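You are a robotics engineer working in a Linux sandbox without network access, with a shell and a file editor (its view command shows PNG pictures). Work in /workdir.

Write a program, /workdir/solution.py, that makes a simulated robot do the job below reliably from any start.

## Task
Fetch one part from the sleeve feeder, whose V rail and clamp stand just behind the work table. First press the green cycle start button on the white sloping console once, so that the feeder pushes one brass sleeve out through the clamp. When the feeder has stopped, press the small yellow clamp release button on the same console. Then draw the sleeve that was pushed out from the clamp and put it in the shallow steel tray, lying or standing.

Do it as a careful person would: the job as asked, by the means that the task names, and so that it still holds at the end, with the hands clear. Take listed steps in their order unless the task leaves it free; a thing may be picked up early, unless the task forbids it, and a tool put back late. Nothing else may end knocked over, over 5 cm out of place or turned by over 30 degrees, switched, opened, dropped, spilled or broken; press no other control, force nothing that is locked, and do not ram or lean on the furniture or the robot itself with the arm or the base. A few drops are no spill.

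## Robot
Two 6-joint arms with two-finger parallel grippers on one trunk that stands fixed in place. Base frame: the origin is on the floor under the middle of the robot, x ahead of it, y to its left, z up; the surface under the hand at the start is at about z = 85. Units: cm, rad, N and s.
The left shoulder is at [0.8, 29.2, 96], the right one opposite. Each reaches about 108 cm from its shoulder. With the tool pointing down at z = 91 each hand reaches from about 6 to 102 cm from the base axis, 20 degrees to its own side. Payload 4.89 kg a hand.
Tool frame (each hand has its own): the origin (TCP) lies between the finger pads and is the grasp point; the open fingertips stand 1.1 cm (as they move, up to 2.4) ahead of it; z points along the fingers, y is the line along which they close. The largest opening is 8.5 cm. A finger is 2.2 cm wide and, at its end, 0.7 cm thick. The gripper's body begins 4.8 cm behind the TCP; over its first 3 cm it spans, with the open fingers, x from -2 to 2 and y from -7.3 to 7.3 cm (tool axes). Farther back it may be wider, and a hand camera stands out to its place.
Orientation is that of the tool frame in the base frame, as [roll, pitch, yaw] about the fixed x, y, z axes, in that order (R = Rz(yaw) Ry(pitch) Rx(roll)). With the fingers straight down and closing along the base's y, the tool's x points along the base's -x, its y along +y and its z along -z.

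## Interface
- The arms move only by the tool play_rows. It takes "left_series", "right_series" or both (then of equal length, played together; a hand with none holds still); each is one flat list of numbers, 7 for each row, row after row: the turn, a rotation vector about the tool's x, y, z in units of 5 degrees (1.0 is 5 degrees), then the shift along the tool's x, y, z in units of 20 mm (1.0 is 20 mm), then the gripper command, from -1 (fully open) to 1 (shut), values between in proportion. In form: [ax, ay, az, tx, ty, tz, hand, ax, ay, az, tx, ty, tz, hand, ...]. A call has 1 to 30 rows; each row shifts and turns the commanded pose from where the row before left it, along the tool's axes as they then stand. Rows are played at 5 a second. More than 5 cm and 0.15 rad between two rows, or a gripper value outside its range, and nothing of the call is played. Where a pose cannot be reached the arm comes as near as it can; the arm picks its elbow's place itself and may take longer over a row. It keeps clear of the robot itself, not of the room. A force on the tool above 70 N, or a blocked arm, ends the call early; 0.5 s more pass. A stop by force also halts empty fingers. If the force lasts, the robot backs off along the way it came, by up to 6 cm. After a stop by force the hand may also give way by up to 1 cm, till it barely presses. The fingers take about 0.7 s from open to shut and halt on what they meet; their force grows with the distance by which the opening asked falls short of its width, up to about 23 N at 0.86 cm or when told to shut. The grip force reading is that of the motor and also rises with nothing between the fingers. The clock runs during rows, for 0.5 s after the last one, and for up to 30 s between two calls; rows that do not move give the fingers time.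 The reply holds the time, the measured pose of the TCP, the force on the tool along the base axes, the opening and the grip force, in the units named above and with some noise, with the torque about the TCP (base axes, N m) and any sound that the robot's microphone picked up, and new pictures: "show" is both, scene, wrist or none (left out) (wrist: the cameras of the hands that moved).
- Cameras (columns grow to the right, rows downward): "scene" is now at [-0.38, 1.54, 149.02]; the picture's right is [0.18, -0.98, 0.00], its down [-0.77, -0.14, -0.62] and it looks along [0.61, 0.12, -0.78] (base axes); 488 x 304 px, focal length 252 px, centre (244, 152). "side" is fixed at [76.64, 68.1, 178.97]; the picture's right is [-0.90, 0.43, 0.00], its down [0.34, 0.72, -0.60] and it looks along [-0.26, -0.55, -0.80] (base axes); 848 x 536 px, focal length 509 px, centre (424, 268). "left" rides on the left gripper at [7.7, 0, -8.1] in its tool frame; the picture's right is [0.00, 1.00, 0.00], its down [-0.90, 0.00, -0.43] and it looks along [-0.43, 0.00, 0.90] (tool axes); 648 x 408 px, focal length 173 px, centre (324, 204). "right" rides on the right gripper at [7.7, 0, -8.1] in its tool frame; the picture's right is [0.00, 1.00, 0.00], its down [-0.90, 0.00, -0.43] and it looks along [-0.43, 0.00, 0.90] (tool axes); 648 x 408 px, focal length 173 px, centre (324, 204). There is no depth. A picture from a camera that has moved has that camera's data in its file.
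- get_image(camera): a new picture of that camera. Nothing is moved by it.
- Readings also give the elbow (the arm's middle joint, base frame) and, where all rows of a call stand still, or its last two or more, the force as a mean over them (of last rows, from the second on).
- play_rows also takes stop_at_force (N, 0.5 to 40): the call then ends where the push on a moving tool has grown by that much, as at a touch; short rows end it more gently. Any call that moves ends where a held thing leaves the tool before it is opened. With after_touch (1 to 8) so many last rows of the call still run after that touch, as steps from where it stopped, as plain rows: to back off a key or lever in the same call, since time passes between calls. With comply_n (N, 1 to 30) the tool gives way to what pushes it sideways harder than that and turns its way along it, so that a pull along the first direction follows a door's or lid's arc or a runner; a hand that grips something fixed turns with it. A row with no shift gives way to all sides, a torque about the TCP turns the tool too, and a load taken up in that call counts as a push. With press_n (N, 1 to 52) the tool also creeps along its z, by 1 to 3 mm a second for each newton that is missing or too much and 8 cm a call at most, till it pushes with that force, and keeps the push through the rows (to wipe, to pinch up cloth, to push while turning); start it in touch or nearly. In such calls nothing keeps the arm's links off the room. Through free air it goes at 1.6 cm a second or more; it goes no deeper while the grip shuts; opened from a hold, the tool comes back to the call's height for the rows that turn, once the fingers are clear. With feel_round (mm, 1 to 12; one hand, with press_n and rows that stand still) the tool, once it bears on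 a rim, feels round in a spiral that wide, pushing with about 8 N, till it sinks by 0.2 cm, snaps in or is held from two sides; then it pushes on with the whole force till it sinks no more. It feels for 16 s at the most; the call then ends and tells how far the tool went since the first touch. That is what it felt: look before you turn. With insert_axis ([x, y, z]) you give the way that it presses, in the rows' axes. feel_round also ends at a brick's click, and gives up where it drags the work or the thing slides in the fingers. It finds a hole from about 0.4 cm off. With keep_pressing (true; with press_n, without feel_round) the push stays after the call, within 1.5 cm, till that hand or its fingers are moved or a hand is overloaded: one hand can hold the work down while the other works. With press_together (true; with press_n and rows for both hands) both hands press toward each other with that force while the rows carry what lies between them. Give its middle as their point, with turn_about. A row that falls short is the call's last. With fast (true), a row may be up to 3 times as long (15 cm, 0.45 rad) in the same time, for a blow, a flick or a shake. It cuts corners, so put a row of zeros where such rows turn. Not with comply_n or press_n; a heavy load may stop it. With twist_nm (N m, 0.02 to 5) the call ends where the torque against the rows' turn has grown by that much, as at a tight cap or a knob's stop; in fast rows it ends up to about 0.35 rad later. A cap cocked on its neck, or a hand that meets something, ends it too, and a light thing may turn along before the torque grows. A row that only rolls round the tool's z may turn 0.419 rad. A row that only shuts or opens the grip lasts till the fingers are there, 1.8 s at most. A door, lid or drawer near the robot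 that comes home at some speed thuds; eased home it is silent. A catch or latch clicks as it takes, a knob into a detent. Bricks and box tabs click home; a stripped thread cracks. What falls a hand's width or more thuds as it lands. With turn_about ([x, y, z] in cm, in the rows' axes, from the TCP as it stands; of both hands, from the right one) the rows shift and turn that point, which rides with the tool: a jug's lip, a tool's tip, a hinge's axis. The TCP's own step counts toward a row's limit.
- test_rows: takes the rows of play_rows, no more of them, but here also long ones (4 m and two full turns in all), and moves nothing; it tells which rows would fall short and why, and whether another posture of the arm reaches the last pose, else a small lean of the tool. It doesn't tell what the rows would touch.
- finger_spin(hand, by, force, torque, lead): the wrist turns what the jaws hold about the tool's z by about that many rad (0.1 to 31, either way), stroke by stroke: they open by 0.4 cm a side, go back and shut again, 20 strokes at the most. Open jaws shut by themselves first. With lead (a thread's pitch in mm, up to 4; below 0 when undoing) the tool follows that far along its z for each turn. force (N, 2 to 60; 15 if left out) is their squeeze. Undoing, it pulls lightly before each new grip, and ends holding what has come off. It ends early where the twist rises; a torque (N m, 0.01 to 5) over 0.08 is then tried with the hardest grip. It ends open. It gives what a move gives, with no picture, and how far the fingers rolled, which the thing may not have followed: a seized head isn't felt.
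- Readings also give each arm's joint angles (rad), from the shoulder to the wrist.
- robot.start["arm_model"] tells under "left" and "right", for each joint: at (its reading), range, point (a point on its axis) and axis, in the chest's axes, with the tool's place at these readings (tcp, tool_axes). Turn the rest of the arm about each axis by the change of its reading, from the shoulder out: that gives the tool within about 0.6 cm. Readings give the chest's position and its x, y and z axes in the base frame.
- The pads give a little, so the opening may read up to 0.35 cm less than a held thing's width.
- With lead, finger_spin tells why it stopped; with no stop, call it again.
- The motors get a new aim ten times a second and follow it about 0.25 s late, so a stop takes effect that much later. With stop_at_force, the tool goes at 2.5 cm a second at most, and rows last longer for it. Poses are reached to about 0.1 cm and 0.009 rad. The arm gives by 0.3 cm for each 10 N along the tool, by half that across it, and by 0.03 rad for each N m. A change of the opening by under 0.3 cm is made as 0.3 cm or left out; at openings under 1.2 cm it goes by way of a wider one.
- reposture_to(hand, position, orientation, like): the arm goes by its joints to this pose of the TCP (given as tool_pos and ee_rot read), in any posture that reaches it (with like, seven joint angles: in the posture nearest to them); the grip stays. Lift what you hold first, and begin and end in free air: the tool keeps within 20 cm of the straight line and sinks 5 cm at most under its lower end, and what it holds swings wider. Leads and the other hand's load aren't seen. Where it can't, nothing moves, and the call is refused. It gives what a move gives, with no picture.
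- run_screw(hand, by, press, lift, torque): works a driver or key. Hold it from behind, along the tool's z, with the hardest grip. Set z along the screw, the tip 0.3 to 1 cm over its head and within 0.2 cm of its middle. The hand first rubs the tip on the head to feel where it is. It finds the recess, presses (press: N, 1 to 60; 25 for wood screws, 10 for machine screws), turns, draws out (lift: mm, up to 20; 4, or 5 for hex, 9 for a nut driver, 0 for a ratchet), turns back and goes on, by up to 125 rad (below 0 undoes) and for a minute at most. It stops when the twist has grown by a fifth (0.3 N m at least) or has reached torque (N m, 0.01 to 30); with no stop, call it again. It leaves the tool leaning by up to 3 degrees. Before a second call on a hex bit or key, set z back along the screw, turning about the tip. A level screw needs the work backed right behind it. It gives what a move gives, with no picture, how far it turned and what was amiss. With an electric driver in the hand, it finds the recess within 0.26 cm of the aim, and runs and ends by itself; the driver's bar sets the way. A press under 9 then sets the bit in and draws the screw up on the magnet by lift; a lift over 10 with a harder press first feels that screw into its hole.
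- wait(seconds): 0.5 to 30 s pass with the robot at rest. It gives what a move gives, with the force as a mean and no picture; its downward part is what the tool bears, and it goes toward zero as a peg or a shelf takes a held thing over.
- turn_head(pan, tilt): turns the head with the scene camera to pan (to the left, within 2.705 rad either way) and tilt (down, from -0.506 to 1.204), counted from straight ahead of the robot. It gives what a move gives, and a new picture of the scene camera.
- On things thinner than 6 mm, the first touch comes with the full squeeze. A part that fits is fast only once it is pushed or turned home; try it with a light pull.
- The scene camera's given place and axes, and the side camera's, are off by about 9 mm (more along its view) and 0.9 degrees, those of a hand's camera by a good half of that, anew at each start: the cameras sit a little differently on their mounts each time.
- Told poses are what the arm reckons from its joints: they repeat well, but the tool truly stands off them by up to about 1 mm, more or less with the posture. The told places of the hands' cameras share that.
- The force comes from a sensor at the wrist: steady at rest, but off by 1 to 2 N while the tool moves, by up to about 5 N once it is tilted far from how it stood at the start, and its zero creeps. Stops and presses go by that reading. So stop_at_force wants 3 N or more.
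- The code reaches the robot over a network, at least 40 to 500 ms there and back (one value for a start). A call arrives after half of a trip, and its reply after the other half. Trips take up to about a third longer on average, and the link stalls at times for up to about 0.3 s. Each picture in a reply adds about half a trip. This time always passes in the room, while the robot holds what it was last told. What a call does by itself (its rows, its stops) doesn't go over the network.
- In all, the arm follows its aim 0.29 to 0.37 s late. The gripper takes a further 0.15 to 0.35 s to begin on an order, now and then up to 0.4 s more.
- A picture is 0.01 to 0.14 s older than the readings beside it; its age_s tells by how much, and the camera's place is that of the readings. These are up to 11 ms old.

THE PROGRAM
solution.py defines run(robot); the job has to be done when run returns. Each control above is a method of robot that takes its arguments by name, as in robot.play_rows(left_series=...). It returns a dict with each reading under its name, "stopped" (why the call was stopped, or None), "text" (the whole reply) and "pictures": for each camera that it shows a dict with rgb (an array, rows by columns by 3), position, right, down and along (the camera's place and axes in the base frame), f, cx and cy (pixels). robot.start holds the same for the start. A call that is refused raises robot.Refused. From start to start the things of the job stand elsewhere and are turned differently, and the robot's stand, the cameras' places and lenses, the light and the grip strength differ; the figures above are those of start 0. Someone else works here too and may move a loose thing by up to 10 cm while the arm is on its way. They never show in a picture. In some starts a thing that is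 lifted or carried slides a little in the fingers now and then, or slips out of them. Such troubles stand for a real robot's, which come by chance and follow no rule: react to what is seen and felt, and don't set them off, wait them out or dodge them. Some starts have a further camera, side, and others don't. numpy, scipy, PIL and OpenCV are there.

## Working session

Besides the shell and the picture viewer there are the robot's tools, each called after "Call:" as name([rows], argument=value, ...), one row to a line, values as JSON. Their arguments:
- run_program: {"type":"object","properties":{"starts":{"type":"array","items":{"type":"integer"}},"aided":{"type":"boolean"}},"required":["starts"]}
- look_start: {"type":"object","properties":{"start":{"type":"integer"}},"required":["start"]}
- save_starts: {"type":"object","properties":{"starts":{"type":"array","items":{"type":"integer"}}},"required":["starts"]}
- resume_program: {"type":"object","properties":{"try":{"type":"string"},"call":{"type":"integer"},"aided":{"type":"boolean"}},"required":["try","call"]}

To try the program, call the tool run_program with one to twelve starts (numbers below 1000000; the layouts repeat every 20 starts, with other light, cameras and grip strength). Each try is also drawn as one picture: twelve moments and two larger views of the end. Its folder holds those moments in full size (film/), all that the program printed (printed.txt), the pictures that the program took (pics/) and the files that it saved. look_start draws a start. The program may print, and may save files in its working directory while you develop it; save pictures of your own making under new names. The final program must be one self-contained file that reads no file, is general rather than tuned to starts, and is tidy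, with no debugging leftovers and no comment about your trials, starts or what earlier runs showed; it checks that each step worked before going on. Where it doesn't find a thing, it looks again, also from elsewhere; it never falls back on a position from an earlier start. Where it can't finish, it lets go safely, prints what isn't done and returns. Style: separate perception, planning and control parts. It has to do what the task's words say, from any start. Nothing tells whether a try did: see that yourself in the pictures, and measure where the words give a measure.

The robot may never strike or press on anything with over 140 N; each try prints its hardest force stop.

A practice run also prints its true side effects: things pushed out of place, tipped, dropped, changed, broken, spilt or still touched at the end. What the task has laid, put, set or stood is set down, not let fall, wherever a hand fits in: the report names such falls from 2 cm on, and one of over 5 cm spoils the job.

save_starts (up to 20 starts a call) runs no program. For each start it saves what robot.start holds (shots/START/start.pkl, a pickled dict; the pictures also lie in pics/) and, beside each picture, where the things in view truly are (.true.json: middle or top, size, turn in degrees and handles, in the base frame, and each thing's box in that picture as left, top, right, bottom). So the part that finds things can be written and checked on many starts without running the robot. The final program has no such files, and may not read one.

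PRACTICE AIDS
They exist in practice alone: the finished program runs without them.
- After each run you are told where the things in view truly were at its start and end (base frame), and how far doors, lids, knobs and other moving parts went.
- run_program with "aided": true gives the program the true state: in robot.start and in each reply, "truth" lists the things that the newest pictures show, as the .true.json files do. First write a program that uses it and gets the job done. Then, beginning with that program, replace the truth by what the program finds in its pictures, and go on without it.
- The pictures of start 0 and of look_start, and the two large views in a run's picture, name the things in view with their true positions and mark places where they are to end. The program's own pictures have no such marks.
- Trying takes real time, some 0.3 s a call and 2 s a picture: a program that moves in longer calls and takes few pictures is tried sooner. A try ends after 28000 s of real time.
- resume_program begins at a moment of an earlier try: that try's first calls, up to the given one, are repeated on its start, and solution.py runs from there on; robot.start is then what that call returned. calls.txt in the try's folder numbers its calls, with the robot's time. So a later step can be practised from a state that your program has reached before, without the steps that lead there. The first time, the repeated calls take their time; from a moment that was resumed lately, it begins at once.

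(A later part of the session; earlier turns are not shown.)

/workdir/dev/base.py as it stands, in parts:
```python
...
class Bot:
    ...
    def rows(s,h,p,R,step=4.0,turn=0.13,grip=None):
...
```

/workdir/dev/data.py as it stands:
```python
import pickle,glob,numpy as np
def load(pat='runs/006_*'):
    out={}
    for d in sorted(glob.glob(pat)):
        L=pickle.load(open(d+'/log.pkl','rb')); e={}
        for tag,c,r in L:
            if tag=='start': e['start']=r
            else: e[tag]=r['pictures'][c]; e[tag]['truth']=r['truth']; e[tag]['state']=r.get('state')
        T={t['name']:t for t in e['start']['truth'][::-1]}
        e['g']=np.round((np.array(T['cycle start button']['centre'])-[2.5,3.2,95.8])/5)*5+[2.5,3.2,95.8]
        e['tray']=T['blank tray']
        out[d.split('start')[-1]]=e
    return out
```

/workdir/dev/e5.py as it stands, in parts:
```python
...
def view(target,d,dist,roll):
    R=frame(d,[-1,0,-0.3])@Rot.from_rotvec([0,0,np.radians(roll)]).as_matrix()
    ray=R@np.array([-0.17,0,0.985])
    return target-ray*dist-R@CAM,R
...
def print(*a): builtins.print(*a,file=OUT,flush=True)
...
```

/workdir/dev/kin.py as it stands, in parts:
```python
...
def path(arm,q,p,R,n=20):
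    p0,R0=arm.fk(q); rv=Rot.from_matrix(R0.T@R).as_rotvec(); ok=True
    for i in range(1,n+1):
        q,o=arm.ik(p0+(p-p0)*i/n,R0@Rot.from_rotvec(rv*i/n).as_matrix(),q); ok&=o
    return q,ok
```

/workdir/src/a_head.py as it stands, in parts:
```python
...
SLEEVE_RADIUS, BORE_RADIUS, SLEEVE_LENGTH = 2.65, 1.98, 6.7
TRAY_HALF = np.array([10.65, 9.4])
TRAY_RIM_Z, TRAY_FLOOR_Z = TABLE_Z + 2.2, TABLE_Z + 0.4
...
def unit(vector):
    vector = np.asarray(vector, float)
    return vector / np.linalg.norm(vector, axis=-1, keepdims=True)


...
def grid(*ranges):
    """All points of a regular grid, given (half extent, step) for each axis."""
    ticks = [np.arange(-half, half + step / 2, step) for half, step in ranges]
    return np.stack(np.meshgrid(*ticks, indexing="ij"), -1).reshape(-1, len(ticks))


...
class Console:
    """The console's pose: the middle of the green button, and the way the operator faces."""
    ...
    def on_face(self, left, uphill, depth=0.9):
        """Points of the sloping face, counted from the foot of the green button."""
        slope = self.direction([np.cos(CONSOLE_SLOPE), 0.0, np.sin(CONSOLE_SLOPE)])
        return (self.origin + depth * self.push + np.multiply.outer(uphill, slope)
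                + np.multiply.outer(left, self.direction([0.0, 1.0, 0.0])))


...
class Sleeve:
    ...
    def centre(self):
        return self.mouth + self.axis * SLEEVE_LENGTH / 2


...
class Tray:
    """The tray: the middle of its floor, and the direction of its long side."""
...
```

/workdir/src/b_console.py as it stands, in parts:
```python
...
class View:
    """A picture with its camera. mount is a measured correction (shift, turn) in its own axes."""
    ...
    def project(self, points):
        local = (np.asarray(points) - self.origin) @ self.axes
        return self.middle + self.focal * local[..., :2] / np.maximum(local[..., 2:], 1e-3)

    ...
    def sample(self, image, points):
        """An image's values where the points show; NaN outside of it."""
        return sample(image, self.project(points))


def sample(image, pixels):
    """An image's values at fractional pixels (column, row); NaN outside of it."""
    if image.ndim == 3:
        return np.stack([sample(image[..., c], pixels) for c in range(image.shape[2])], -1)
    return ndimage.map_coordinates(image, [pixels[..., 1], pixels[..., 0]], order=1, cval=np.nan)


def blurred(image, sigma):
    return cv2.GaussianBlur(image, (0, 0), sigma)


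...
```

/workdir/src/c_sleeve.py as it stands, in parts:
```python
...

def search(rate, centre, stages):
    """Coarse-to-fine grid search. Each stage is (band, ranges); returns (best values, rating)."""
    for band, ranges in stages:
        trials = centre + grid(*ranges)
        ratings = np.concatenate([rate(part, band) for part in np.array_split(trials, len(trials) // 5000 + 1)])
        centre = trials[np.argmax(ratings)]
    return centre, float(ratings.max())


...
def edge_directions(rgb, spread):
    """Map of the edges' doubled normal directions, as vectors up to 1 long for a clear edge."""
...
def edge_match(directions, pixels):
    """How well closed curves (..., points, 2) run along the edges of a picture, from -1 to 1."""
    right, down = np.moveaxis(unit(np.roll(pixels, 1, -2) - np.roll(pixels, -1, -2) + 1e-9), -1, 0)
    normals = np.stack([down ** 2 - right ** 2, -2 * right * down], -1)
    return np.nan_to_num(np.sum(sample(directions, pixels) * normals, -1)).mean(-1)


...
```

View /workdir/dev/s.png

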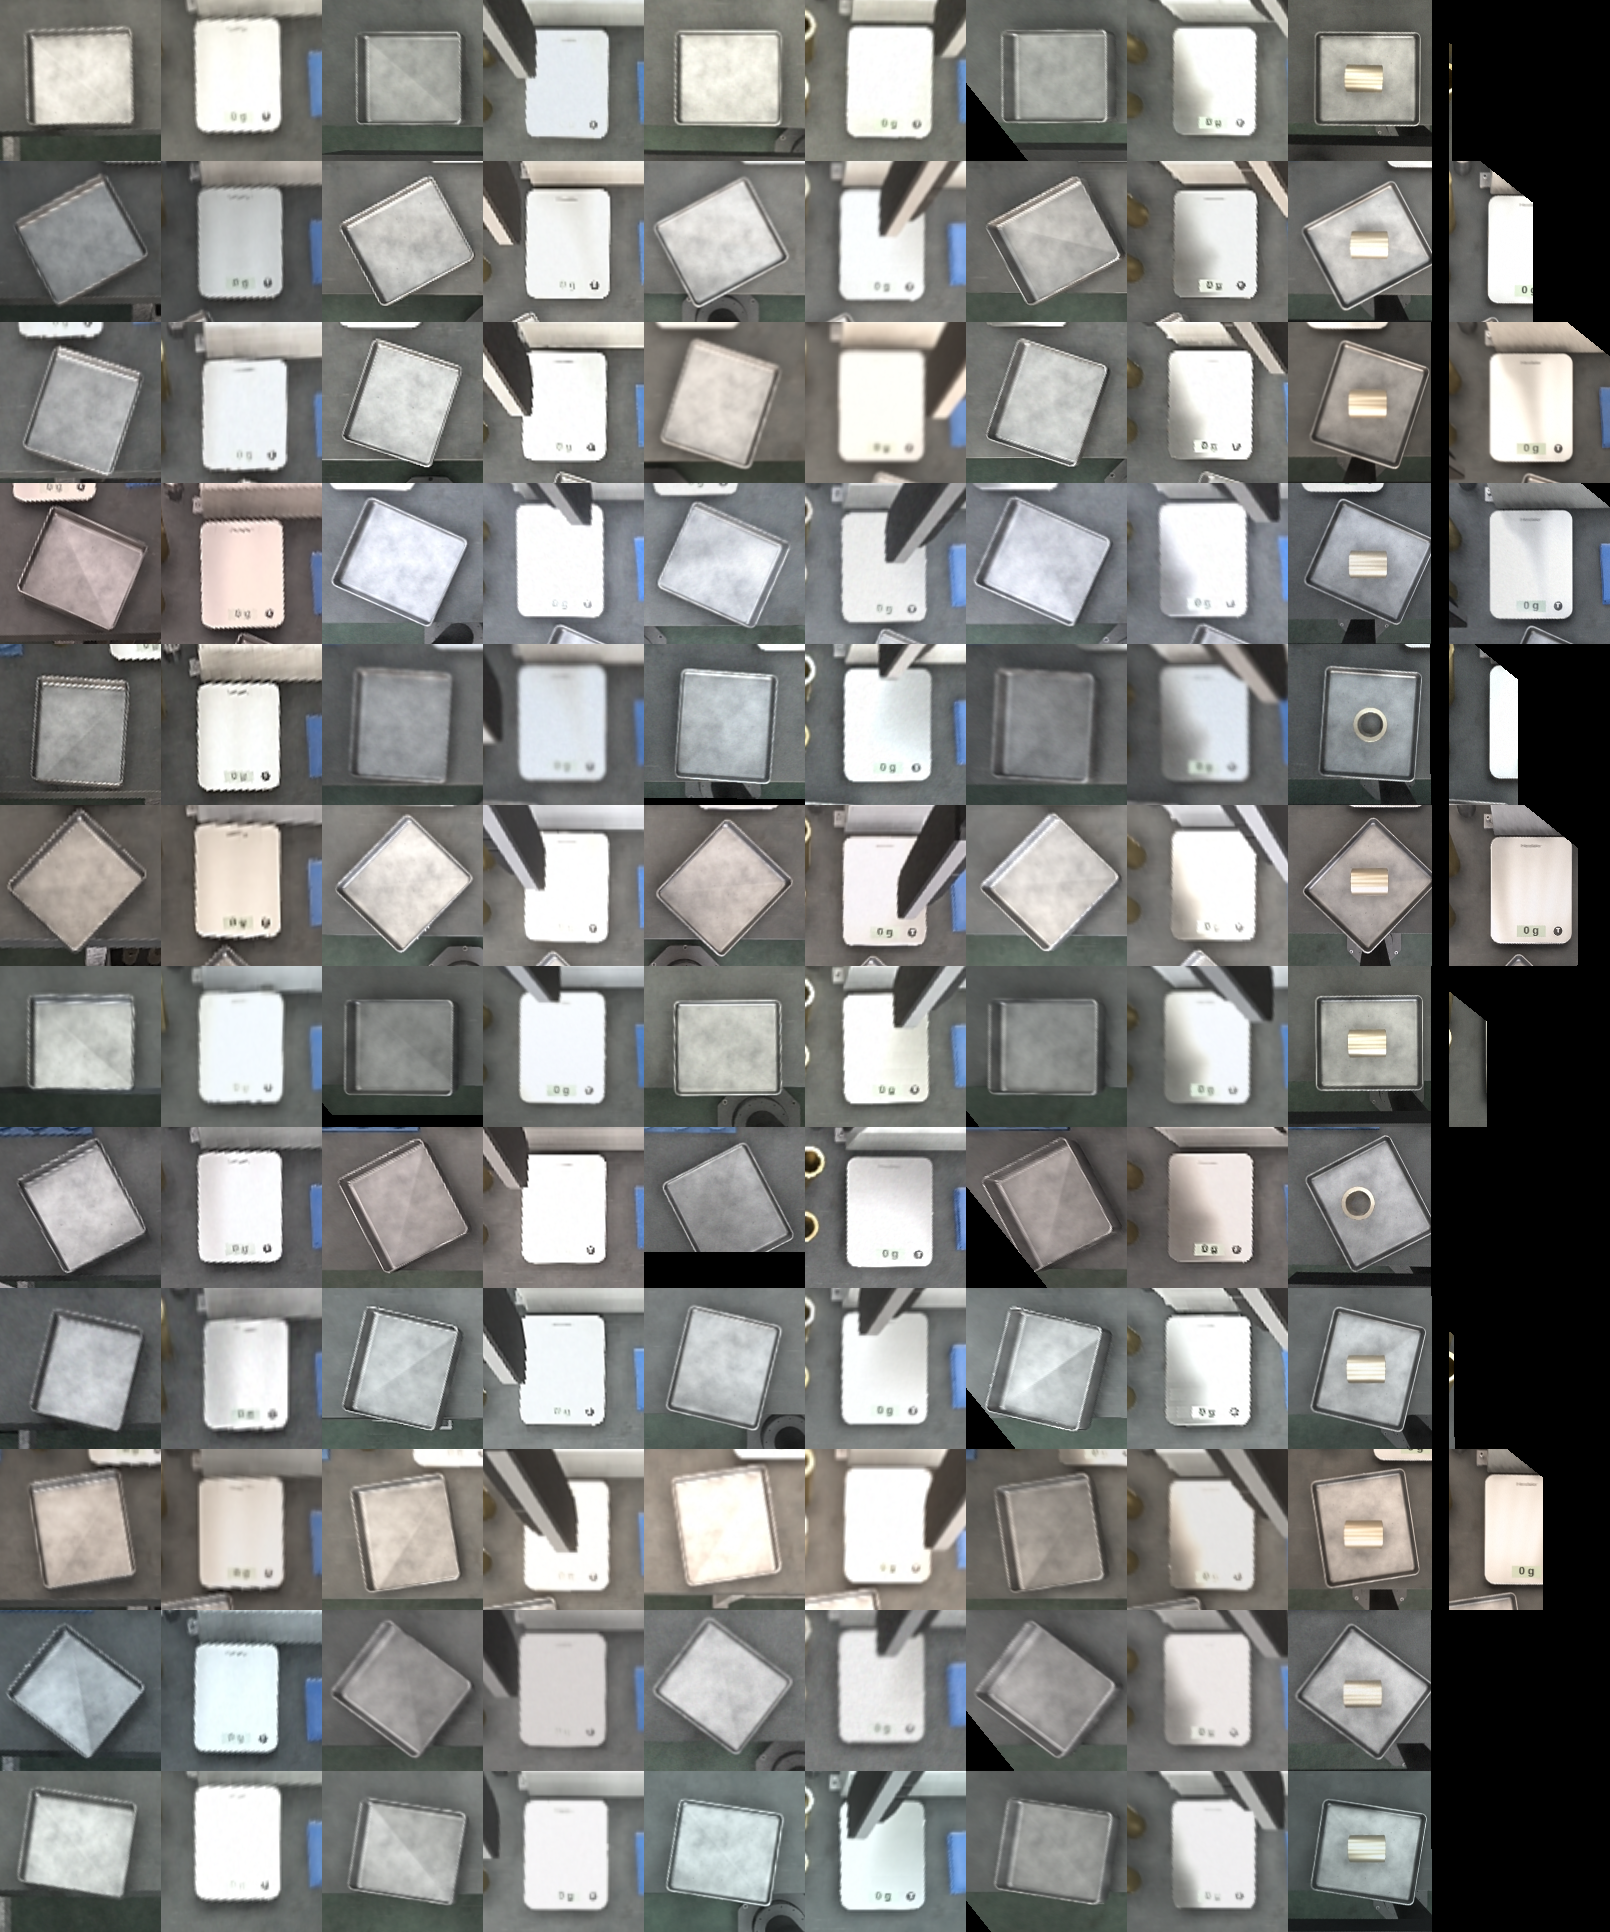

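```bash
cd /workdir && cat > src/d_tray.py <<'EOF'


# ---- The tray ------------------------------------------------------------------------

def tray_outline(values, grow=0.0):
    """Points along the rims of trays given as (x, y, yaw), as an array (..., side, point, 3)."""
    run = np.linspace(-0.8, 0.8, 7)
    local = np.concatenate([np.column_stack(side) for side in (
        (run * 0 + 1, run), (-run, run * 0 + 1), (run * 0 - 1, -run), (run, run * 0 - 1))])
    long, short = (local * (TRAY_HALF + grow)).reshape(4, -1, 2).transpose(2, 0, 1)
    x, y, yaw = np.moveaxis(values[..., None, None], -3, 0)
    return np.stack(np.broadcast_arrays(x + long * np.cos(yaw) - short * np.sin(yaw),
                                        y + long * np.sin(yaw) + short * np.cos(yaw), TRAY_RIM_Z), -1)


def find_tray(view, around, reach):
    """The tray within reach (x, y) of a point: a rectangle of its size with a thin bright rim.

    Returns the best one with its rating.
    """
    directions = edge_directions(view.rgb, 1.5)
    brightness = np.log(blurred(view.rgb, 0.5).mean(-1) + 0.04)

    def sides(values):
        return edge_match(directions, view.project(tray_outline(values)))

    def rim(values, band):
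        inner, crest, outer = (view.sample(brightness, tray_outline(values, grow)) for grow in (-band, 0, band))
        return np.nan_to_num(np.tanh((crest - np.maximum(inner, outer)) / 0.1)).mean(-1)

    def rate(values, band):
        each = sides(values) + rim(values, band)
        return (each.mean(-1) + each.min(-1)) / 4

    trials = np.r_[around[:2], 0] + grid((reach[0], 1.2), (reach[1], 1.2), (np.pi / 2, np.pi / 24))
    rough = np.concatenate([np.sort(sides(part))[:, :3].mean(-1) for part in batches(trials)])
    found = []
    for _ in range(4):
        best = trials[np.argmax(rough)]
        rough[np.linalg.norm(trials[:, :2] - best[:2], axis=1) < 3] = -1
        found += [search(rate, best + [0, 0, quarter], [(0.8, [(1.8, 0.3), (1.8, 0.3), (0.1, 0.02)]),
                                                        (0.7, [(0.3, 0.1), (0.3, 0.1), (0.02, 0.01)])])
                  for quarter in (0, np.pi / 2)]
    found.sort(key=lambda each: -each[1])
    return [(Tray(np.r_[v[:2], TRAY_FLOOR_Z], v[2]), r) for v, r in found]
EOF
python - <<'EOF'
s=open('/workdir/src/c_sleeve.py').read()
s=s.replace('''def search(rate''','''def batches(trials):
    return np.array_split(trials, len(trials) // 5000 + 1)


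def search(rate''').replace("np.array_split(trials, len(trials) // 5000 + 1)])","batches(trials)])")
s=s.replace('''"""How well closed curves (..., points, 2) run along the edges of a picture, from -1 to 1."""
    right, down = np.moveaxis(unit(np.roll(pixels, 1, -2) - np.roll(pixels, -1, -2) + 1e-9), -1, 0)''','''"""How well curves (..., points, 2) run along the edges of a picture, from -1 to 1."""
    right, down = np.moveaxis(unit(np.gradient(pixels, axis=-2) + 1e-9), -1, 0)''')
open('/workdir/src/c_sleeve.py','w').write(s)
EOF
cat > dev/t6.py <<'EOF'
import sys,time,json; sys.path.insert(0,'dev')
from data import *
from multiprocessing import Pool
exec(''.join(open(f).read() for f in sorted(glob.glob('src/[a-d]_*.py'))))
np.set_printoptions(precision=1,suppress=True,linewidth=190)
jobs=[]
for k,e in load().items():
    jobs.append((k,e['tray'],[e['start']['pictures'][c] for c in('scene','right','left')]+[e['right'],e['scene'],e['up']]))
for k in range(20):
    s=pickle.load(open('shots/%d/start.pkl'%k,'rb')); T=None
    for f in glob.glob('shots/%d/**/*.true.json'%k,recursive=True):
        j=json.load(open(f)); j=j['things'] if isinstance(j,dict) else j
        for t in j:
            if t['name']=='blank tray': T=t
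    jobs.append((k,T,[s['pictures'][c] for c in('scene','right','left')]))
def job(a):
    k,T,P=a; out=[]; t=time.time()
    for p in P:
        F=find_tray(View(p),np.array([50,5.]),(26,50)); err=[np.linalg.norm(f[0].centre[:2]-T['top'][:2]) for f in F]
        wrong=max([f[1] for f,x in zip(F,err) if x>4]+[-1])
        out.append('%4.1f %.2f/%5.2f'%(err[0],F[0][1],wrong))
    return '%s %s %s %.1fs'%(k,T['size'],' | '.join(out),(time.time()-t)/len(P))
with Pool(4) as p:
    for l in p.map(job,jobs): print(l)
EOF
nproc; time python dev/t6.py
```

```text
2
20 [20.9, 18.4]  0.9 0.21/ 0.14 |  1.4 0.22/ 0.08 |  0.9 0.26/ 0.11 |  1.7 0.24/ 0.13 |  1.0 0.24/ 0.14 |  0.4 0.83/ 0.13 2.4s
21 [20.9, 18.4]  0.5 0.30/ 0.14 |  0.8 0.31/ 0.21 |  0.8 0.32/ 0.05 |  1.1 0.34/ 0.17 |  0.4 0.28/ 0.13 |  0.8 0.69/ 0.12 2.3s
23 [20.9, 18.4]  1.8 0.25/ 0.16 |  0.9 0.19/ 0.18 |  0.8 0.20/ 0.08 |  0.3 0.43/ 0.15 |  1.8 0.27/ 0.15 |  0.4 0.89/ 0.08 2.2s
25 [20.9, 18.4] 25.4 0.21/ 0.21 |  1.1 0.37/ 0.09 |  0.3 0.34/ 0.06 |  1.4 0.29/ 0.19 | 25.4 0.24/ 0.24 |  0.4 0.84/ 0.13 2.1s
26 [20.9, 18.4] 28.6 0.27/ 0.27 |  1.4 0.28/ 0.24 |  0.7 0.37/ 0.16 |  1.1 0.49/ 0.10 | 28.7 0.29/ 0.29 |  0.6 0.47/ 0.12 2.3s
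27 [20.9, 18.4]  1.6 0.44/ 0.23 |  0.4 0.40/ 0.11 |  0.5 0.52/ 0.17 |  0.7 0.39/ 0.07 |  1.5 0.37/ 0.25 |  0.3 0.47/ 0.14 2.2s
28 [20.9, 18.4]  0.8 0.18/ 0.17 |  0.9 0.46/ 0.10 |  1.6 0.31/ 0.07 |  0.8 0.43/ 0.10 |  0.8 0.16/ 0.15 |  0.7 0.98/ 0.13 2.3s
29 [20.9, 18.4]  0.5 0.42/ 0.14 |  0.4 0.47/ 0.11 |  1.3 0.48/ 0.13 |  0.6 0.59/ 0.16 |  0.5 0.45/ 0.18 |  0.9 0.82/ 0.18 2.3s
31 [20.9, 18.4]  1.3 0.19/ 0.16 |  0.7 0.65/ 0.19 |  0.2 0.60/ 0.09 |  0.7 0.44/ 0.15 | 41.9 0.15/ 0.15 |  0.1 0.98/ 0.13 2.7s
32 [20.9, 18.4]  0.3 0.19/ 0.17 |  0.7 0.43/ 0.09 | 27.4 0.15/ 0.15 |  0.8 0.51/ 0.11 |  0.3 0.19/ 0.16 |  0.8 0.98/ 0.09 2.5s
34 [20.9, 18.4]  1.1 0.18/ 0.17 |  0.4 0.51/ 0.12 |  1.0 0.21/ 0.07 |  0.3 0.54/ 0.11 | 40.8 0.18/ 0.18 |  0.9 0.93/ 0.13 2.3s
38 [20.9, 18.4]  2.5 0.28/ 0.15 |  0.8 0.25/ 0.16 |  0.1 0.79/ 0.08 |  1.5 0.20/ 0.11 |  2.3 0.40/ 0.16 |  0.0 0.51/ 0.16 2.3s
0 [20.9, 18.4]  1.9 0.21/ 0.10 |  0.4 0.22/ 0.12 |  1.0 0.26/ 0.15 2.3s
1 [20.9, 18.4]  1.8 0.30/ 0.24 |  1.1 0.30/ 0.08 |  1.1 0.35/ 0.10 2.8s
2 [20.9, 18.4] 24.0 0.27/ 0.27 |  0.6 0.29/ 0.17 |  0.4 0.21/ 0.09 2.0s
3 [20.9, 18.4]  0.5 0.17/ 0.14 |  0.8 0.21/ 0.13 | 26.9 0.22/ 0.22 2.3s
4 [20.9, 18.4]  2.6 0.28/ 0.18 |  1.6 0.22/ 0.07 |  1.1 0.37/ 0.12 2.2s
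5 [20.9, 18.4]  1.8 0.22/ 0.19 |  0.6 0.31/ 0.11 |  0.4 0.31/ 0.20 2.3s
6 [20.9, 18.4]  1.8 0.17/ 0.12 |  1.1 0.30/ 0.07 |  1.0 0.40/ 0.02 2.5s
7 [20.9, 18.4]  1.8 0.55/ 0.16 |  0.2 0.30/ 0.09 |  0.3 0.47/ 0.11 2.5s
8 [20.9, 18.4]  1.9 0.20/ 0.14 |  1.6 0.33/ 0.10 | 38.0 0.23/ 0.23 2.4s
9 [20.9, 18.4]  2.4 0.21/ 0.18 |  0.6 0.42/ 0.21 |  0.1 0.28/ 0.10 1.8s
10 [20.9, 18.4]  1.7 0.19/ 0.16 |  1.3 0.42/ 0.07 |  0.7 0.24/ 0.08 2.0s
11 [20.9, 18.4]  2.6 0.19/ 0.16 |  0.3 0.57/ 0.09 |  0.4 0.21/ 0.10 2.1s
12 [20.9, 18.4]  1.0 0.17/ 0.16 |  1.3 0.20/ 0.07 |  1.0 0.32/ 0.13 2.1s
13 [20.9, 18.4] 28.7 0.24/ 0.24 |  0.7 0.24/ 0.07 |  1.0 0.36/ 0.07 1.9s
14 [20.9, 18.4]  0.6 0.17/ 0.13 |  0.9 0.76/ 0.08 |  0.1 0.87/ 0.08 2.0s
15 [20.9, 18.4]  0.9 0.51/ 0.21 |  1.4 0.25/ 0.16 |  2.0 0.34/ 0.18 2.3s
16 [20.9, 18.4]  2.2 0.31/ 0.28 |  1.2 0.59/ 0.13 |  1.2 0.29/ 0.08 1.7s
17 [20.9, 18.4] 36.8 0.27/ 0.27 |  0.6 0.66/ 0.16 |  1.2 0.22/ 0.13 1.2s
18 [20.9, 18.4]  0.6 0.41/ 0.16 |  1.1 0.27/ 0.10 |  0.6 0.40/ 0.15 1.7s
19 [20.9, 18.4] 35.0 0.22/ 0.22 |  0.6 0.49/ 0.10 |  0.7 0.77/ 0.10 1.2s
real	1m17.512s
user	2m30.046s
sys	0m1.887s
```

```bash
cd /workdir && cat > dev/t7.py <<'EOF'
import sys,time,json; sys.path.insert(0,'dev')
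from data import *
exec(''.join(open(f).read() for f in sorted(glob.glob('src/[a-d]_*.py'))))
np.set_printoptions(precision=2,suppress=True,linewidth=190)
D=load(); cal=pickle.load(open('dev/cal.pkl','rb'))
W=1500;im=np.full((1200,W,3),255,np.uint8)
gs=np.arange(-3,2.01,.05)
for n,(k,e) in enumerate(D.items()):
  for col,(p,m) in enumerate([(e['up'],cal[k][2]),(e['start']['pictures']['left'],cal[k][2]),(e['start']['pictures']['scene'],np.zeros(6))]):
    v=View(p,m); T=e['tray']; F=find_tray(v,np.array(T['top']),(2.4,2.4))[0]; val=np.r_[F[0].centre[:2],F[0].yaw]
    L=np.log(blurred(v.rgb,0.5).mean(-1)+.04)
    P=np.array([np.nanmean(v.sample(L,tray_outline(val,g)),-1) for g in gs])
    if col==0: print(k,F[0].centre[:2]-T['top'][:2],gs[45:75][np.nanargmax(P[45:75]-(P[37:67]+P[53:83])/2,0)],'%.2f'%F[1])
    for s in range(4):
        y=100*n+80-(P[:,s]-np.nanmean(P[-5:]))*70
        cv2.polylines(im,[np.c_[col*500+(gs+3)*95,np.nan_to_num(y)].astype(np.int32)],False,[(255,0,0),(0,160,0),(0,0,255),(0,0,0)][s])
    cv2.line(im,(col*500+285,0),(col*500+285,1200),(150,150,150))
cv2.imwrite('dev/s.png',im)
EOF
python dev/t7.py
```

```text
20 [0. 0.] [-0.05 -0.05 -0.1  -0.  ] 0.96
21 [-0.1  0. ] [-0.1  -0.1  -0.1  -0.05] 0.70
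23 [0.  0.2] [-0.1 -0.2 -0.1 -0. ] 0.90
25 [0.1 0.2] [-0.15 -0.1   0.05 -0.  ] 0.85
26 [0. 0.] [-0.1  -0.05 -0.05 -0.1 ] 0.97
27 [-0.1  0.1] [ 0.05 -0.1  -0.1  -0.  ] 0.87
28 [0.2 0. ] [-0.05 -0.1  -0.    0.05] 0.98
29 [0. 0.] [-0.05 -0.1  -0.1  -0.05] 0.89
31 [0. 0.] [-0.05 -0.05 -0.05 -0.05] 0.98
32 [0.1 0.1] [-0.15 -0.05  0.05 -0.1 ] 0.98
34 [0.1 0.1] [-0.1  -0.05  0.1  -0.  ] 0.93
38 [0.  0.1] [-0.15 -0.2  -0.05 -0.  ] 0.97/workdir/dev/t7.py:12: RuntimeWarning: Mean of empty slice
  P=np.array([np.nanmean(v.sample(L,tray_outline(val,g)),-1) for g in gs])
```

View /workdir/dev/s.png

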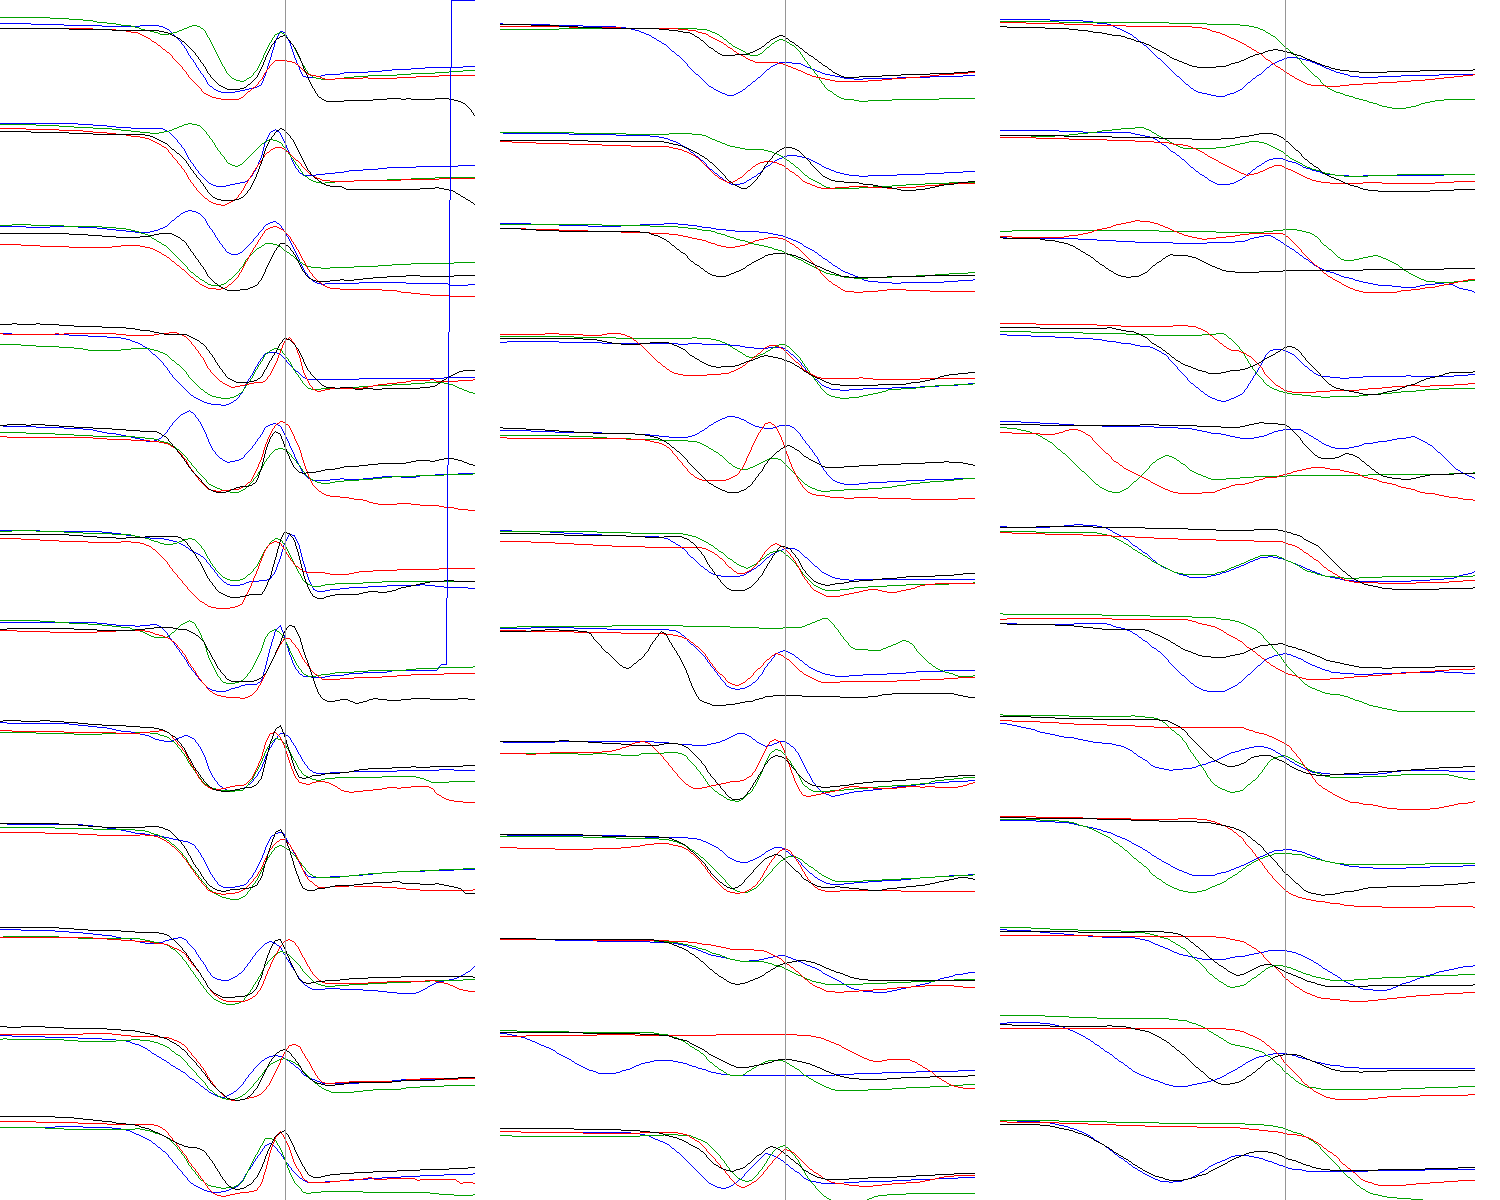

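```bash
cd /workdir && sed -i 's/TRAY_HALF = np.array(\[10.65, 9.4\])/TRAY_HALF = np.array([10.6, 9.35])/' src/a_head.py && python - <<'EOF'
s=open('/workdir/src/d_tray.py').read()
i=s.index('    def rim(values')
j=s.index('    trials =')
s=s[:i]+'''    def rate(values, band):
        floor, wall, crest, table = (view.sample(brightness, tray_outline(values, grow))
                                     for grow in (-2.5, -band, 0.0, band))
        step, ridge = (np.sort(np.nan_to_num(np.tanh(contrast / 0.1)).mean(-1)) for contrast in (
            np.minimum(crest, floor) - table, np.minimum(crest, floor) - np.maximum(wall, table)))
        outline = np.sort(sides(values))
        return (outline[:, :2].mean(-1) + step[:, :2].mean(-1) + 2 * ridge[:, 2:].mean(-1)) / 4

'''+s[j:]
open('/workdir/src/d_tray.py','w').write(s)
EOF
sed -i 's/Pool(4)/Pool(2)/' dev/t6.py; time python dev/t6.py
```

```text
20 [20.9, 18.4]  0.9 0.93/ 0.22 |  1.3 0.90/ 0.14 |  0.9 0.93/ 0.18 |  2.0 0.88/ 0.43 |  0.9 0.88/ 0.23 |  0.4 0.98/ 0.39 1.2s
21 [20.9, 18.4]  0.3 0.86/ 0.24 |  0.9 0.97/ 0.22 |  0.6 0.96/ 0.09 |  1.5 0.97/ 0.19 |  0.4 0.77/ 0.23 |  0.7 0.95/-0.09 1.3s
23 [20.9, 18.4]  1.6 0.85/ 0.23 |  0.2 0.87/ 0.11 |  0.8 0.87/ 0.14 |  0.0 0.97/ 0.23 |  1.6 0.83/ 0.24 |  0.4 0.98/ 0.22 1.2s
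25 [20.9, 18.4]  1.0 0.92/ 0.19 |  0.9 0.97/ 0.14 |  0.4 0.91/ 0.13 |  1.3 0.96/ 0.21 |  1.0 0.92/ 0.24 |  0.4 0.92/ 0.19 1.2s
26 [20.9, 18.4]  1.6 0.78/ 0.22 |  1.2 0.57/ 0.30 |  0.7 0.94/ 0.15 |  1.1 0.91/ 0.18 |  1.5 0.67/ 0.12 |  0.5 0.71/ 0.07 1.3s
27 [20.9, 18.4]  1.3 0.94/ 0.27 |  0.6 0.96/ 0.11 |  0.5 0.98/ 0.13 |  0.9 0.93/ 0.18 |  1.3 0.92/ 0.29 |  0.3 0.75/ 0.17 1.3s
28 [20.9, 18.4]  0.8 0.92/ 0.20 |  0.9 0.96/ 0.21 |  0.8 0.90/ 0.11 |  0.8 0.84/ 0.18 |  0.7 0.86/ 0.26 |  0.7 0.99/ 0.16 1.3s
29 [20.9, 18.4]  0.4 0.93/ 0.24 |  0.3 0.97/ 0.16 |  1.3 0.55/ 0.26 |  0.5 0.78/ 0.24 |  0.3 0.93/ 0.24 |  0.9 0.86/ 0.07 1.3s
31 [20.9, 18.4]  1.2 0.91/ 0.19 |  0.6 0.92/ 0.17 |  0.2 0.96/ 0.07 |  0.6 0.75/ 0.22 |  1.1 0.70/ 0.26 |  0.2 0.99/ 0.34 1.2s
32 [20.9, 18.4]  0.2 0.79/ 0.22 |  0.9 0.94/-0.01 |  1.0 0.67/ 0.11 |  0.9 0.86/ 0.14 |  0.3 0.70/ 0.22 |  0.7 0.99/-0.07 1.3s
34 [20.9, 18.4]  1.1 0.93/ 0.18 |  0.4 0.94/ 0.21 |  1.2 0.81/ 0.13 |  0.3 0.91/ 0.18 |  1.0 0.91/ 0.22 |  0.8 0.97/ 0.07 1.2s
38 [20.9, 18.4]  2.2 0.94/ 0.20 |  1.0 0.91/ 0.24 |  0.2 0.96/-0.02 |  1.6 0.95/ 0.43 |  2.1 0.93/ 0.24 |  0.1 0.84/ 0.21 1.2s
0 [20.9, 18.4]  1.7 0.95/ 0.21 |  0.6 0.79/ 0.28 |  1.1 0.84/ 0.20 1.0s
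1 [20.9, 18.4]  1.8 0.82/ 0.31 |  1.3 0.90/ 0.05 |  0.6 0.95/ 0.12 0.9s
2 [20.9, 18.4]  1.6 0.79/ 0.22 |  0.4 0.97/ 0.13 |  0.3 0.89/ 0.19 0.9s
3 [20.9, 18.4]  0.5 0.89/ 0.25 |  0.7 0.97/ 0.16 |  0.4 0.96/ 0.29 1.0s
4 [20.9, 18.4]  0.9 0.74/ 0.28 |  1.4 0.90/ 0.07 |  1.4 0.74/ 0.13 0.9s
5 [20.9, 18.4]  0.6 0.96/ 0.21 |  0.7 0.98/ 0.22 |  0.4 0.92/ 0.31 1.3s
6 [20.9, 18.4]  1.1 0.83/ 0.27 |  1.3 0.90/ 0.13 |  0.8 0.96/-0.02 1.3s
7 [20.9, 18.4]  1.8 0.94/ 0.18 |  0.2 0.96/ 0.17 |  0.6 0.94/ 0.17 1.3s
8 [20.9, 18.4]  1.8 0.92/ 0.22 |  1.4 0.82/ 0.18 |  0.5 0.91/ 0.34 1.3s
9 [20.9, 18.4]  2.5 0.62/ 0.26 |  0.5 0.97/ 0.26 |  0.1 0.97/ 0.23 1.2s
10 [20.9, 18.4]  1.7 0.91/ 0.16 |  1.1 0.88/ 0.10 |  0.6 0.95/ 0.11 1.2s
11 [20.9, 18.4]  2.6 0.83/ 0.23 |  0.4 0.93/ 0.05 |  0.2 0.95/ 0.22 1.3s
12 [20.9, 18.4]  1.1 0.67/ 0.24 |  1.0 0.86/ 0.13 |  0.8 0.92/ 0.06 1.2s
13 [20.9, 18.4]  1.0 0.89/ 0.12 |  0.9 0.97/ 0.23 |  1.0 0.71/ 0.19 1.1s
14 [20.9, 18.4]  0.6 0.91/ 0.27 |  0.9 0.97/ 0.15 |  0.1 0.97/ 0.18 1.1s
15 [20.9, 18.4]  0.9 0.78/ 0.23 |  1.4 0.63/ 0.34 |  1.2 0.95/ 0.15 1.1s
16 [20.9, 18.4]  1.4 0.70/ 0.25 |  1.4 0.94/ 0.21 |  1.2 0.72/ 0.15 1.2s
17 [20.9, 18.4]  3.5 0.90/ 0.16 |  0.5 0.95/ 0.18 |  0.3 0.94/ 0.16 0.9s
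18 [20.9, 18.4]  0.4 0.87/ 0.24 |  0.9 0.88/ 0.23 |  0.7 0.76/ 0.21 0.8s
19 [20.9, 18.4]  0.9 0.87/ 0.17 |  0.5 0.96/ 0.15 |  0.7 0.95/ 0.01 0.8s
real	1m23.593s
user	2m33.357s
sys	0m0.543s
```

```bash
cd /workdir && cat dev/kin.py dev/carry.py dev/k1.py; sed -n 1,200p runs/006_start20/calls.txt | cut -c1-110 | head -30; grep -n "sleeve" shots/0/*/*scene*.true.json shots/0/*scene*.true.json 2>/dev/null | head -3; python - <<'EOF'
import pickle
L=pickle.load(open('runs/006_start20/log.pkl','rb'))
for t in L[0][2]['truth']:
    if 'sleeve' in t['name'] or 'bush' in t['name']: print(t)
print([r['state']['text'] for t,c,r in L if t=='touch'][0])
print([r['state'].keys() for t,c,r in L if t=='touch'][0])
EOF
```

```text
import numpy as np, pickle
from scipy.spatial.transform import Rotation as Rot
class Arm:
    def __init__(s,start,hand):
        m=start['arm_model'][hand]
        s.at=np.array(m['at']); s.pt=np.array(m['point']); s.ax=np.array(m['axis']); s.rng=np.array(m['range'])
        s.tcp=np.array(m['tcp']); s.R=np.array(m['tool_axes']).T
        s.c=np.array(start['chest position']); s.act=[0,1,3,4,5,6]
    def fk(s,q,full=False):
        R=np.eye(3); t=np.zeros(3); P=[];A=[]
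        for i in s.act:
            P.append(R@s.pt[i]+t+s.c); a=s.ax[i]/np.linalg.norm(s.ax[i]); A.append(R@a)
            Ri=Rot.from_rotvec(a*(q[i]-s.at[i])).as_matrix()
            t=t+R@(s.pt[i]-Ri@s.pt[i]); R=R@Ri
        p=R@s.tcp+t+s.c
        return (p,R@s.R,np.array(P),np.array(A)) if full else (p,R@s.R)
    def ik(s,p,R,q0,it=100):
        q=np.array(q0,float)
        for k in range(it):
            pp,RR,P,A=s.fk(q,True)
            e=np.r_[p-pp,30*Rot.from_matrix(R@RR.T).as_rotvec()]
            if np.linalg.norm(e)<0.01: return q,True
            J=np.vstack([np.cross(A,pp-P).T,30*A.T])
            d=J.T@np.linalg.solve(J@J.T+1.0*np.eye(6),e)
            d*=min(1,0.3/np.abs(d).max())
            q[s.act]+=d; q=np.clip(q,s.rng[:,0],s.rng[:,1])
        return q,False
def frame(z,x):
    z=np.array(z,float); z/=np.linalg.norm(z); x=np.array(x,float); x-=z*(x@z); x/=np.linalg.norm(x)
    return np.c_[x,np.cross(z,x),z]
def path(arm,q,p,R,n=20):
    p0,R0=arm.fk(q); rv=Rot.from_matrix(R0.T@R).as_rotvec(); ok=True
    for i in range(1,n+1):
        q,o=arm.ik(p0+(p-p0)*i/n,R0@Rot.from_rotvec(rv*i/n).as_matrix(),q); ok&=o
    return q,ok
import sys,pickle,glob,numpy as np
from scipy.spatial.transform import Rotation as Rot
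for d in sorted(sum([glob.glob(a) for a in sys.argv[1:]],[])):
    L=pickle.load(open(d+'/log.pkl','rb')); o=[]
    for tag,c,r in L:
        if tag in('d6','back','mid','hover','low','touch'):
            s=r['state']; R=Rot.from_euler('xyz',s['left_ee_rot']).as_matrix()
            t=[t for t in r['truth'] if t['name']=='brass sleeve'][0]
            rel=R.T@(np.array(t['centre'])-s['left_tool_pos'])
            o.append('%s(%.1f %.1f t%d w%.2f)'%(tag[:2],rel[0],rel[2],t['tilt'],s['left_width']))
            g=s['left_grasp_force']; z=s['left_tool_pos'][2]
    txt=open(d+'/out.txt').read()
    print(d[-2:],g,' '.join(o),z,txt.count('click'),txt.count('STOP'))
import sys; sys.path.insert(0,'dev')
from kin import *
np.set_printoptions(precision=2,suppress=True)
d=pickle.load(open('shots/0/start.pkl','rb'))
L=Arm(d,'left'); Rr=Arm(d,'right')
for p in ([93.5,27,104.8],[103.5,22,104.8],[103.5,12,104.8],[108.5,12,104.8]):
  for tilt in (0,20,30,45,60,75,90):
    t=np.radians(tilt)
    for xs in (-1,1):
        q,ok=path(L,L.at,np.array(p),frame([np.sin(t),0,-np.cos(t)],[0,xs,0]))
        print(p,tilt,xs,ok,q if ok else '')
for A,n in ((L,'L'),(Rr,'R')):
  for p in ([92.2,8.2,96.3],[92.2,-1.8,96.3],[92.2,-7,96.3],[92.2,-17,96.3],[82.2,8.2,96.3]):
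    for xs in (-1,):
        q,ok=path(A,A.at,np.array(p),frame([.54,0,-.84],[xs,0,0])); print(n,p,ok,q)
1 2.3 s play_rows
2 4.8 s play_rows
3 5.2 s get_image
4 8.4 s play_rows
5 8.7 s get_image
6 11.7 s play_rows
7 12.1 s get_image
8 14.5 s play_rows
9 14.9 s get_image
10 17.9 s play_rows
11 18.3 s get_image
12 21.9 s play_rows
13 22.3 s get_image
14 24.8 s play_rows
15 29.9 s play_rows
16 31.5 s play_rows
17 31.9 s get_image
18 38.9 s wait
19 39.3 s get_image
20 42.9 s play_rows
21 43.2 s get_image
22 45.2 s play_rows
23 45.5 s get_image
24 47.1 s play_rows
25 47.5 s get_image
26 52.2 s play_rows
27 54.8 s play_rows
28 59.9 s play_rows
29 61.5 s play_rows
30 61.9 s get_image
shots/0/pics/000_scene.true.json:1:{"time_s": 0.0, "things": [{"name": "cycle start button", "centre": [82.5, 3.2, 95.8], "handles": [[82.2, 3.2, 96.3]], "moves": "slides", "axis": [0.54, 0.0, -0.84], "now": -0.0, "shut_open": [0.0, 0.4], "box": [280, 70, 286, 76]}, {"name": "clamp release button", "centre": [82.5, -12.0, 95.8], "handles": [[82.2, -12.0, 96.3]], "moves": "slides", "axis": [0.54, 0.0, -0.84], "now": -0.0, "shut_open": [0.0, 0.4], "box": [322, 75, 329, 81]}, {"name": "brass sleeve", "centre": [93.5, 38.3, 104.8], "size": [5.3, 5.3, 6.7], "yaw": 180.0, "tilt": 90, "foot_top_z": [102.1, 107.5], "box": [186, 24, 198, 33]}, {"name": "blank tray", "top": [33.5, 27.1, 85.4], "size": [20.9, 18.4], "yaw": 91.0}, {"name": "steel tray", "centre": [33.5, 27.1, 86.1], "size": [21.5, 19.0, 2.2], "yaw": 91.0, "tilt": 0, "foot_top_z": [85.0, 87.2], "box": [126, 157, 221, 228]}, {"name": "gauge plunger", "centre": [61.0, -41.0, 105.2], "handles": [[61.0, -41.0, 112.1]], "moves": "slides", "axis": [0.0, 0.0, -1.0], "now": -0.0, "shut_open": [0.0, 5.2], "box": [424, 81, 473, 133]}, {"name": "parts scale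 tare button", "centre": [52.9, -6.5, 86.9], "handles": [[52.9, -6.5, 87.1]], "moves": "slides", "axis": [0.0, 0.0, -1.0], "now": -0.0, "shut_open": [0.0, 0.2]}, {"name": "turned brass sleeve", "centre": [57.0, 18.0, 88.3], "size": [5.3, 5.3, 6.7], "yaw": 20.0, "tilt": 0, "foot_top_z": [85.0, 91.7], "box": [219, 118, 236, 143]}]}
{'name': 'brass sleeve', 'centre': [93.5, 38.3, 104.8], 'size': [5.3, 5.3, 6.7], 'yaw': -180.0, 'tilt': 90, 'foot_top_z': [102.1, 107.5]}
clock: 96.6
left_tool_pos: [33.58, 25.13, 88.25]
left_ee_rot: [-3.138, 0.009, -1.576]
left_contact_force: [0.6, -1.4, 2.4]
left_torque: [0.21, 0.01, -0.02]
left_width: 5.28
left_grasp_force: 36.6
left_joint angles: [0.129, -0.264, 0.0, 2.512, 2.251, 1.581, 1.695]
left_elbow: [-4.98, 42.7, 136.99]
right_tool_pos: [41.94, -41.8, 130.08]
right_ee_rot: [3.14, -0.002, 3.137]
right_contact_force: [0.3, -0.1, -0.5]
right_torque: [0.04, 0.04, 0.0]
right_width: 8.51
right_grasp_force: 0.1
right_joint angles: [-0.377, -0.279, 0.0, 1.388, 1.107, 1.571, -0.372]
right_elbow: [-4.59, -37.0, 136.9]
left joints allow a turn about the tool's z of: [4.712, -1.222]
chest position: [0.0, 0.0, 95.99]
chest axes: [[1.0, 0.0, -0.0001], [0.0, 1.0, 0.0001], [0.0001, -0.0001, 1.0]]
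head pan, tilt: [0.251, 0.834]
dict_keys(['stopped', 'text', 'clock', 'left_tool_pos', 'left_ee_rot', 'left_contact_force', 'left_torque', 'left_width', 'left_grasp_force', 'left_joint angles', 'left_elbow', 'right_tool_pos', 'right_ee_rot', 'right_contact_force', 'right_torque', 'right_width', 'right_grasp_force', 'right_joint angles', 'right_elbow', "left joints allow a turn about the tool's z of", 'chest position', 'chest axes', 'head pan, tilt', 'truth'])
```

```bash
cd /workdir && cat > dev/t8.py <<'EOF'
import sys,time,json; sys.path.insert(0,'dev')
from data import *
exec(''.join(open(f).read() for f in sorted(glob.glob('src/[a-d]_*.py'))))
D=load(); cal=pickle.load(open('dev/cal.pkl','rb')); rows=[]
for k,e in D.items():
    c=Console(*cal[k][:2]); up,left=np.meshgrid(np.arange(9,2,-.05),np.arange(4,-12,-.05),indexing='ij')
    row=[]
    for t in('disp0','disp1','disp2'):
        v=View(e[t],cal[k][2]); row.append((np.nan_to_num(v.sample(v.rgb,c.on_face(left,up)))[...,::-1]*255).astype(np.uint8))
    rows.append(np.hstack(row))
cv2.imwrite('dev/s.png',np.hstack([np.vstack(rows[:6]),np.vstack(rows[6:])]))
EOF
python dev/t8.py
```

```text
(no output)
```

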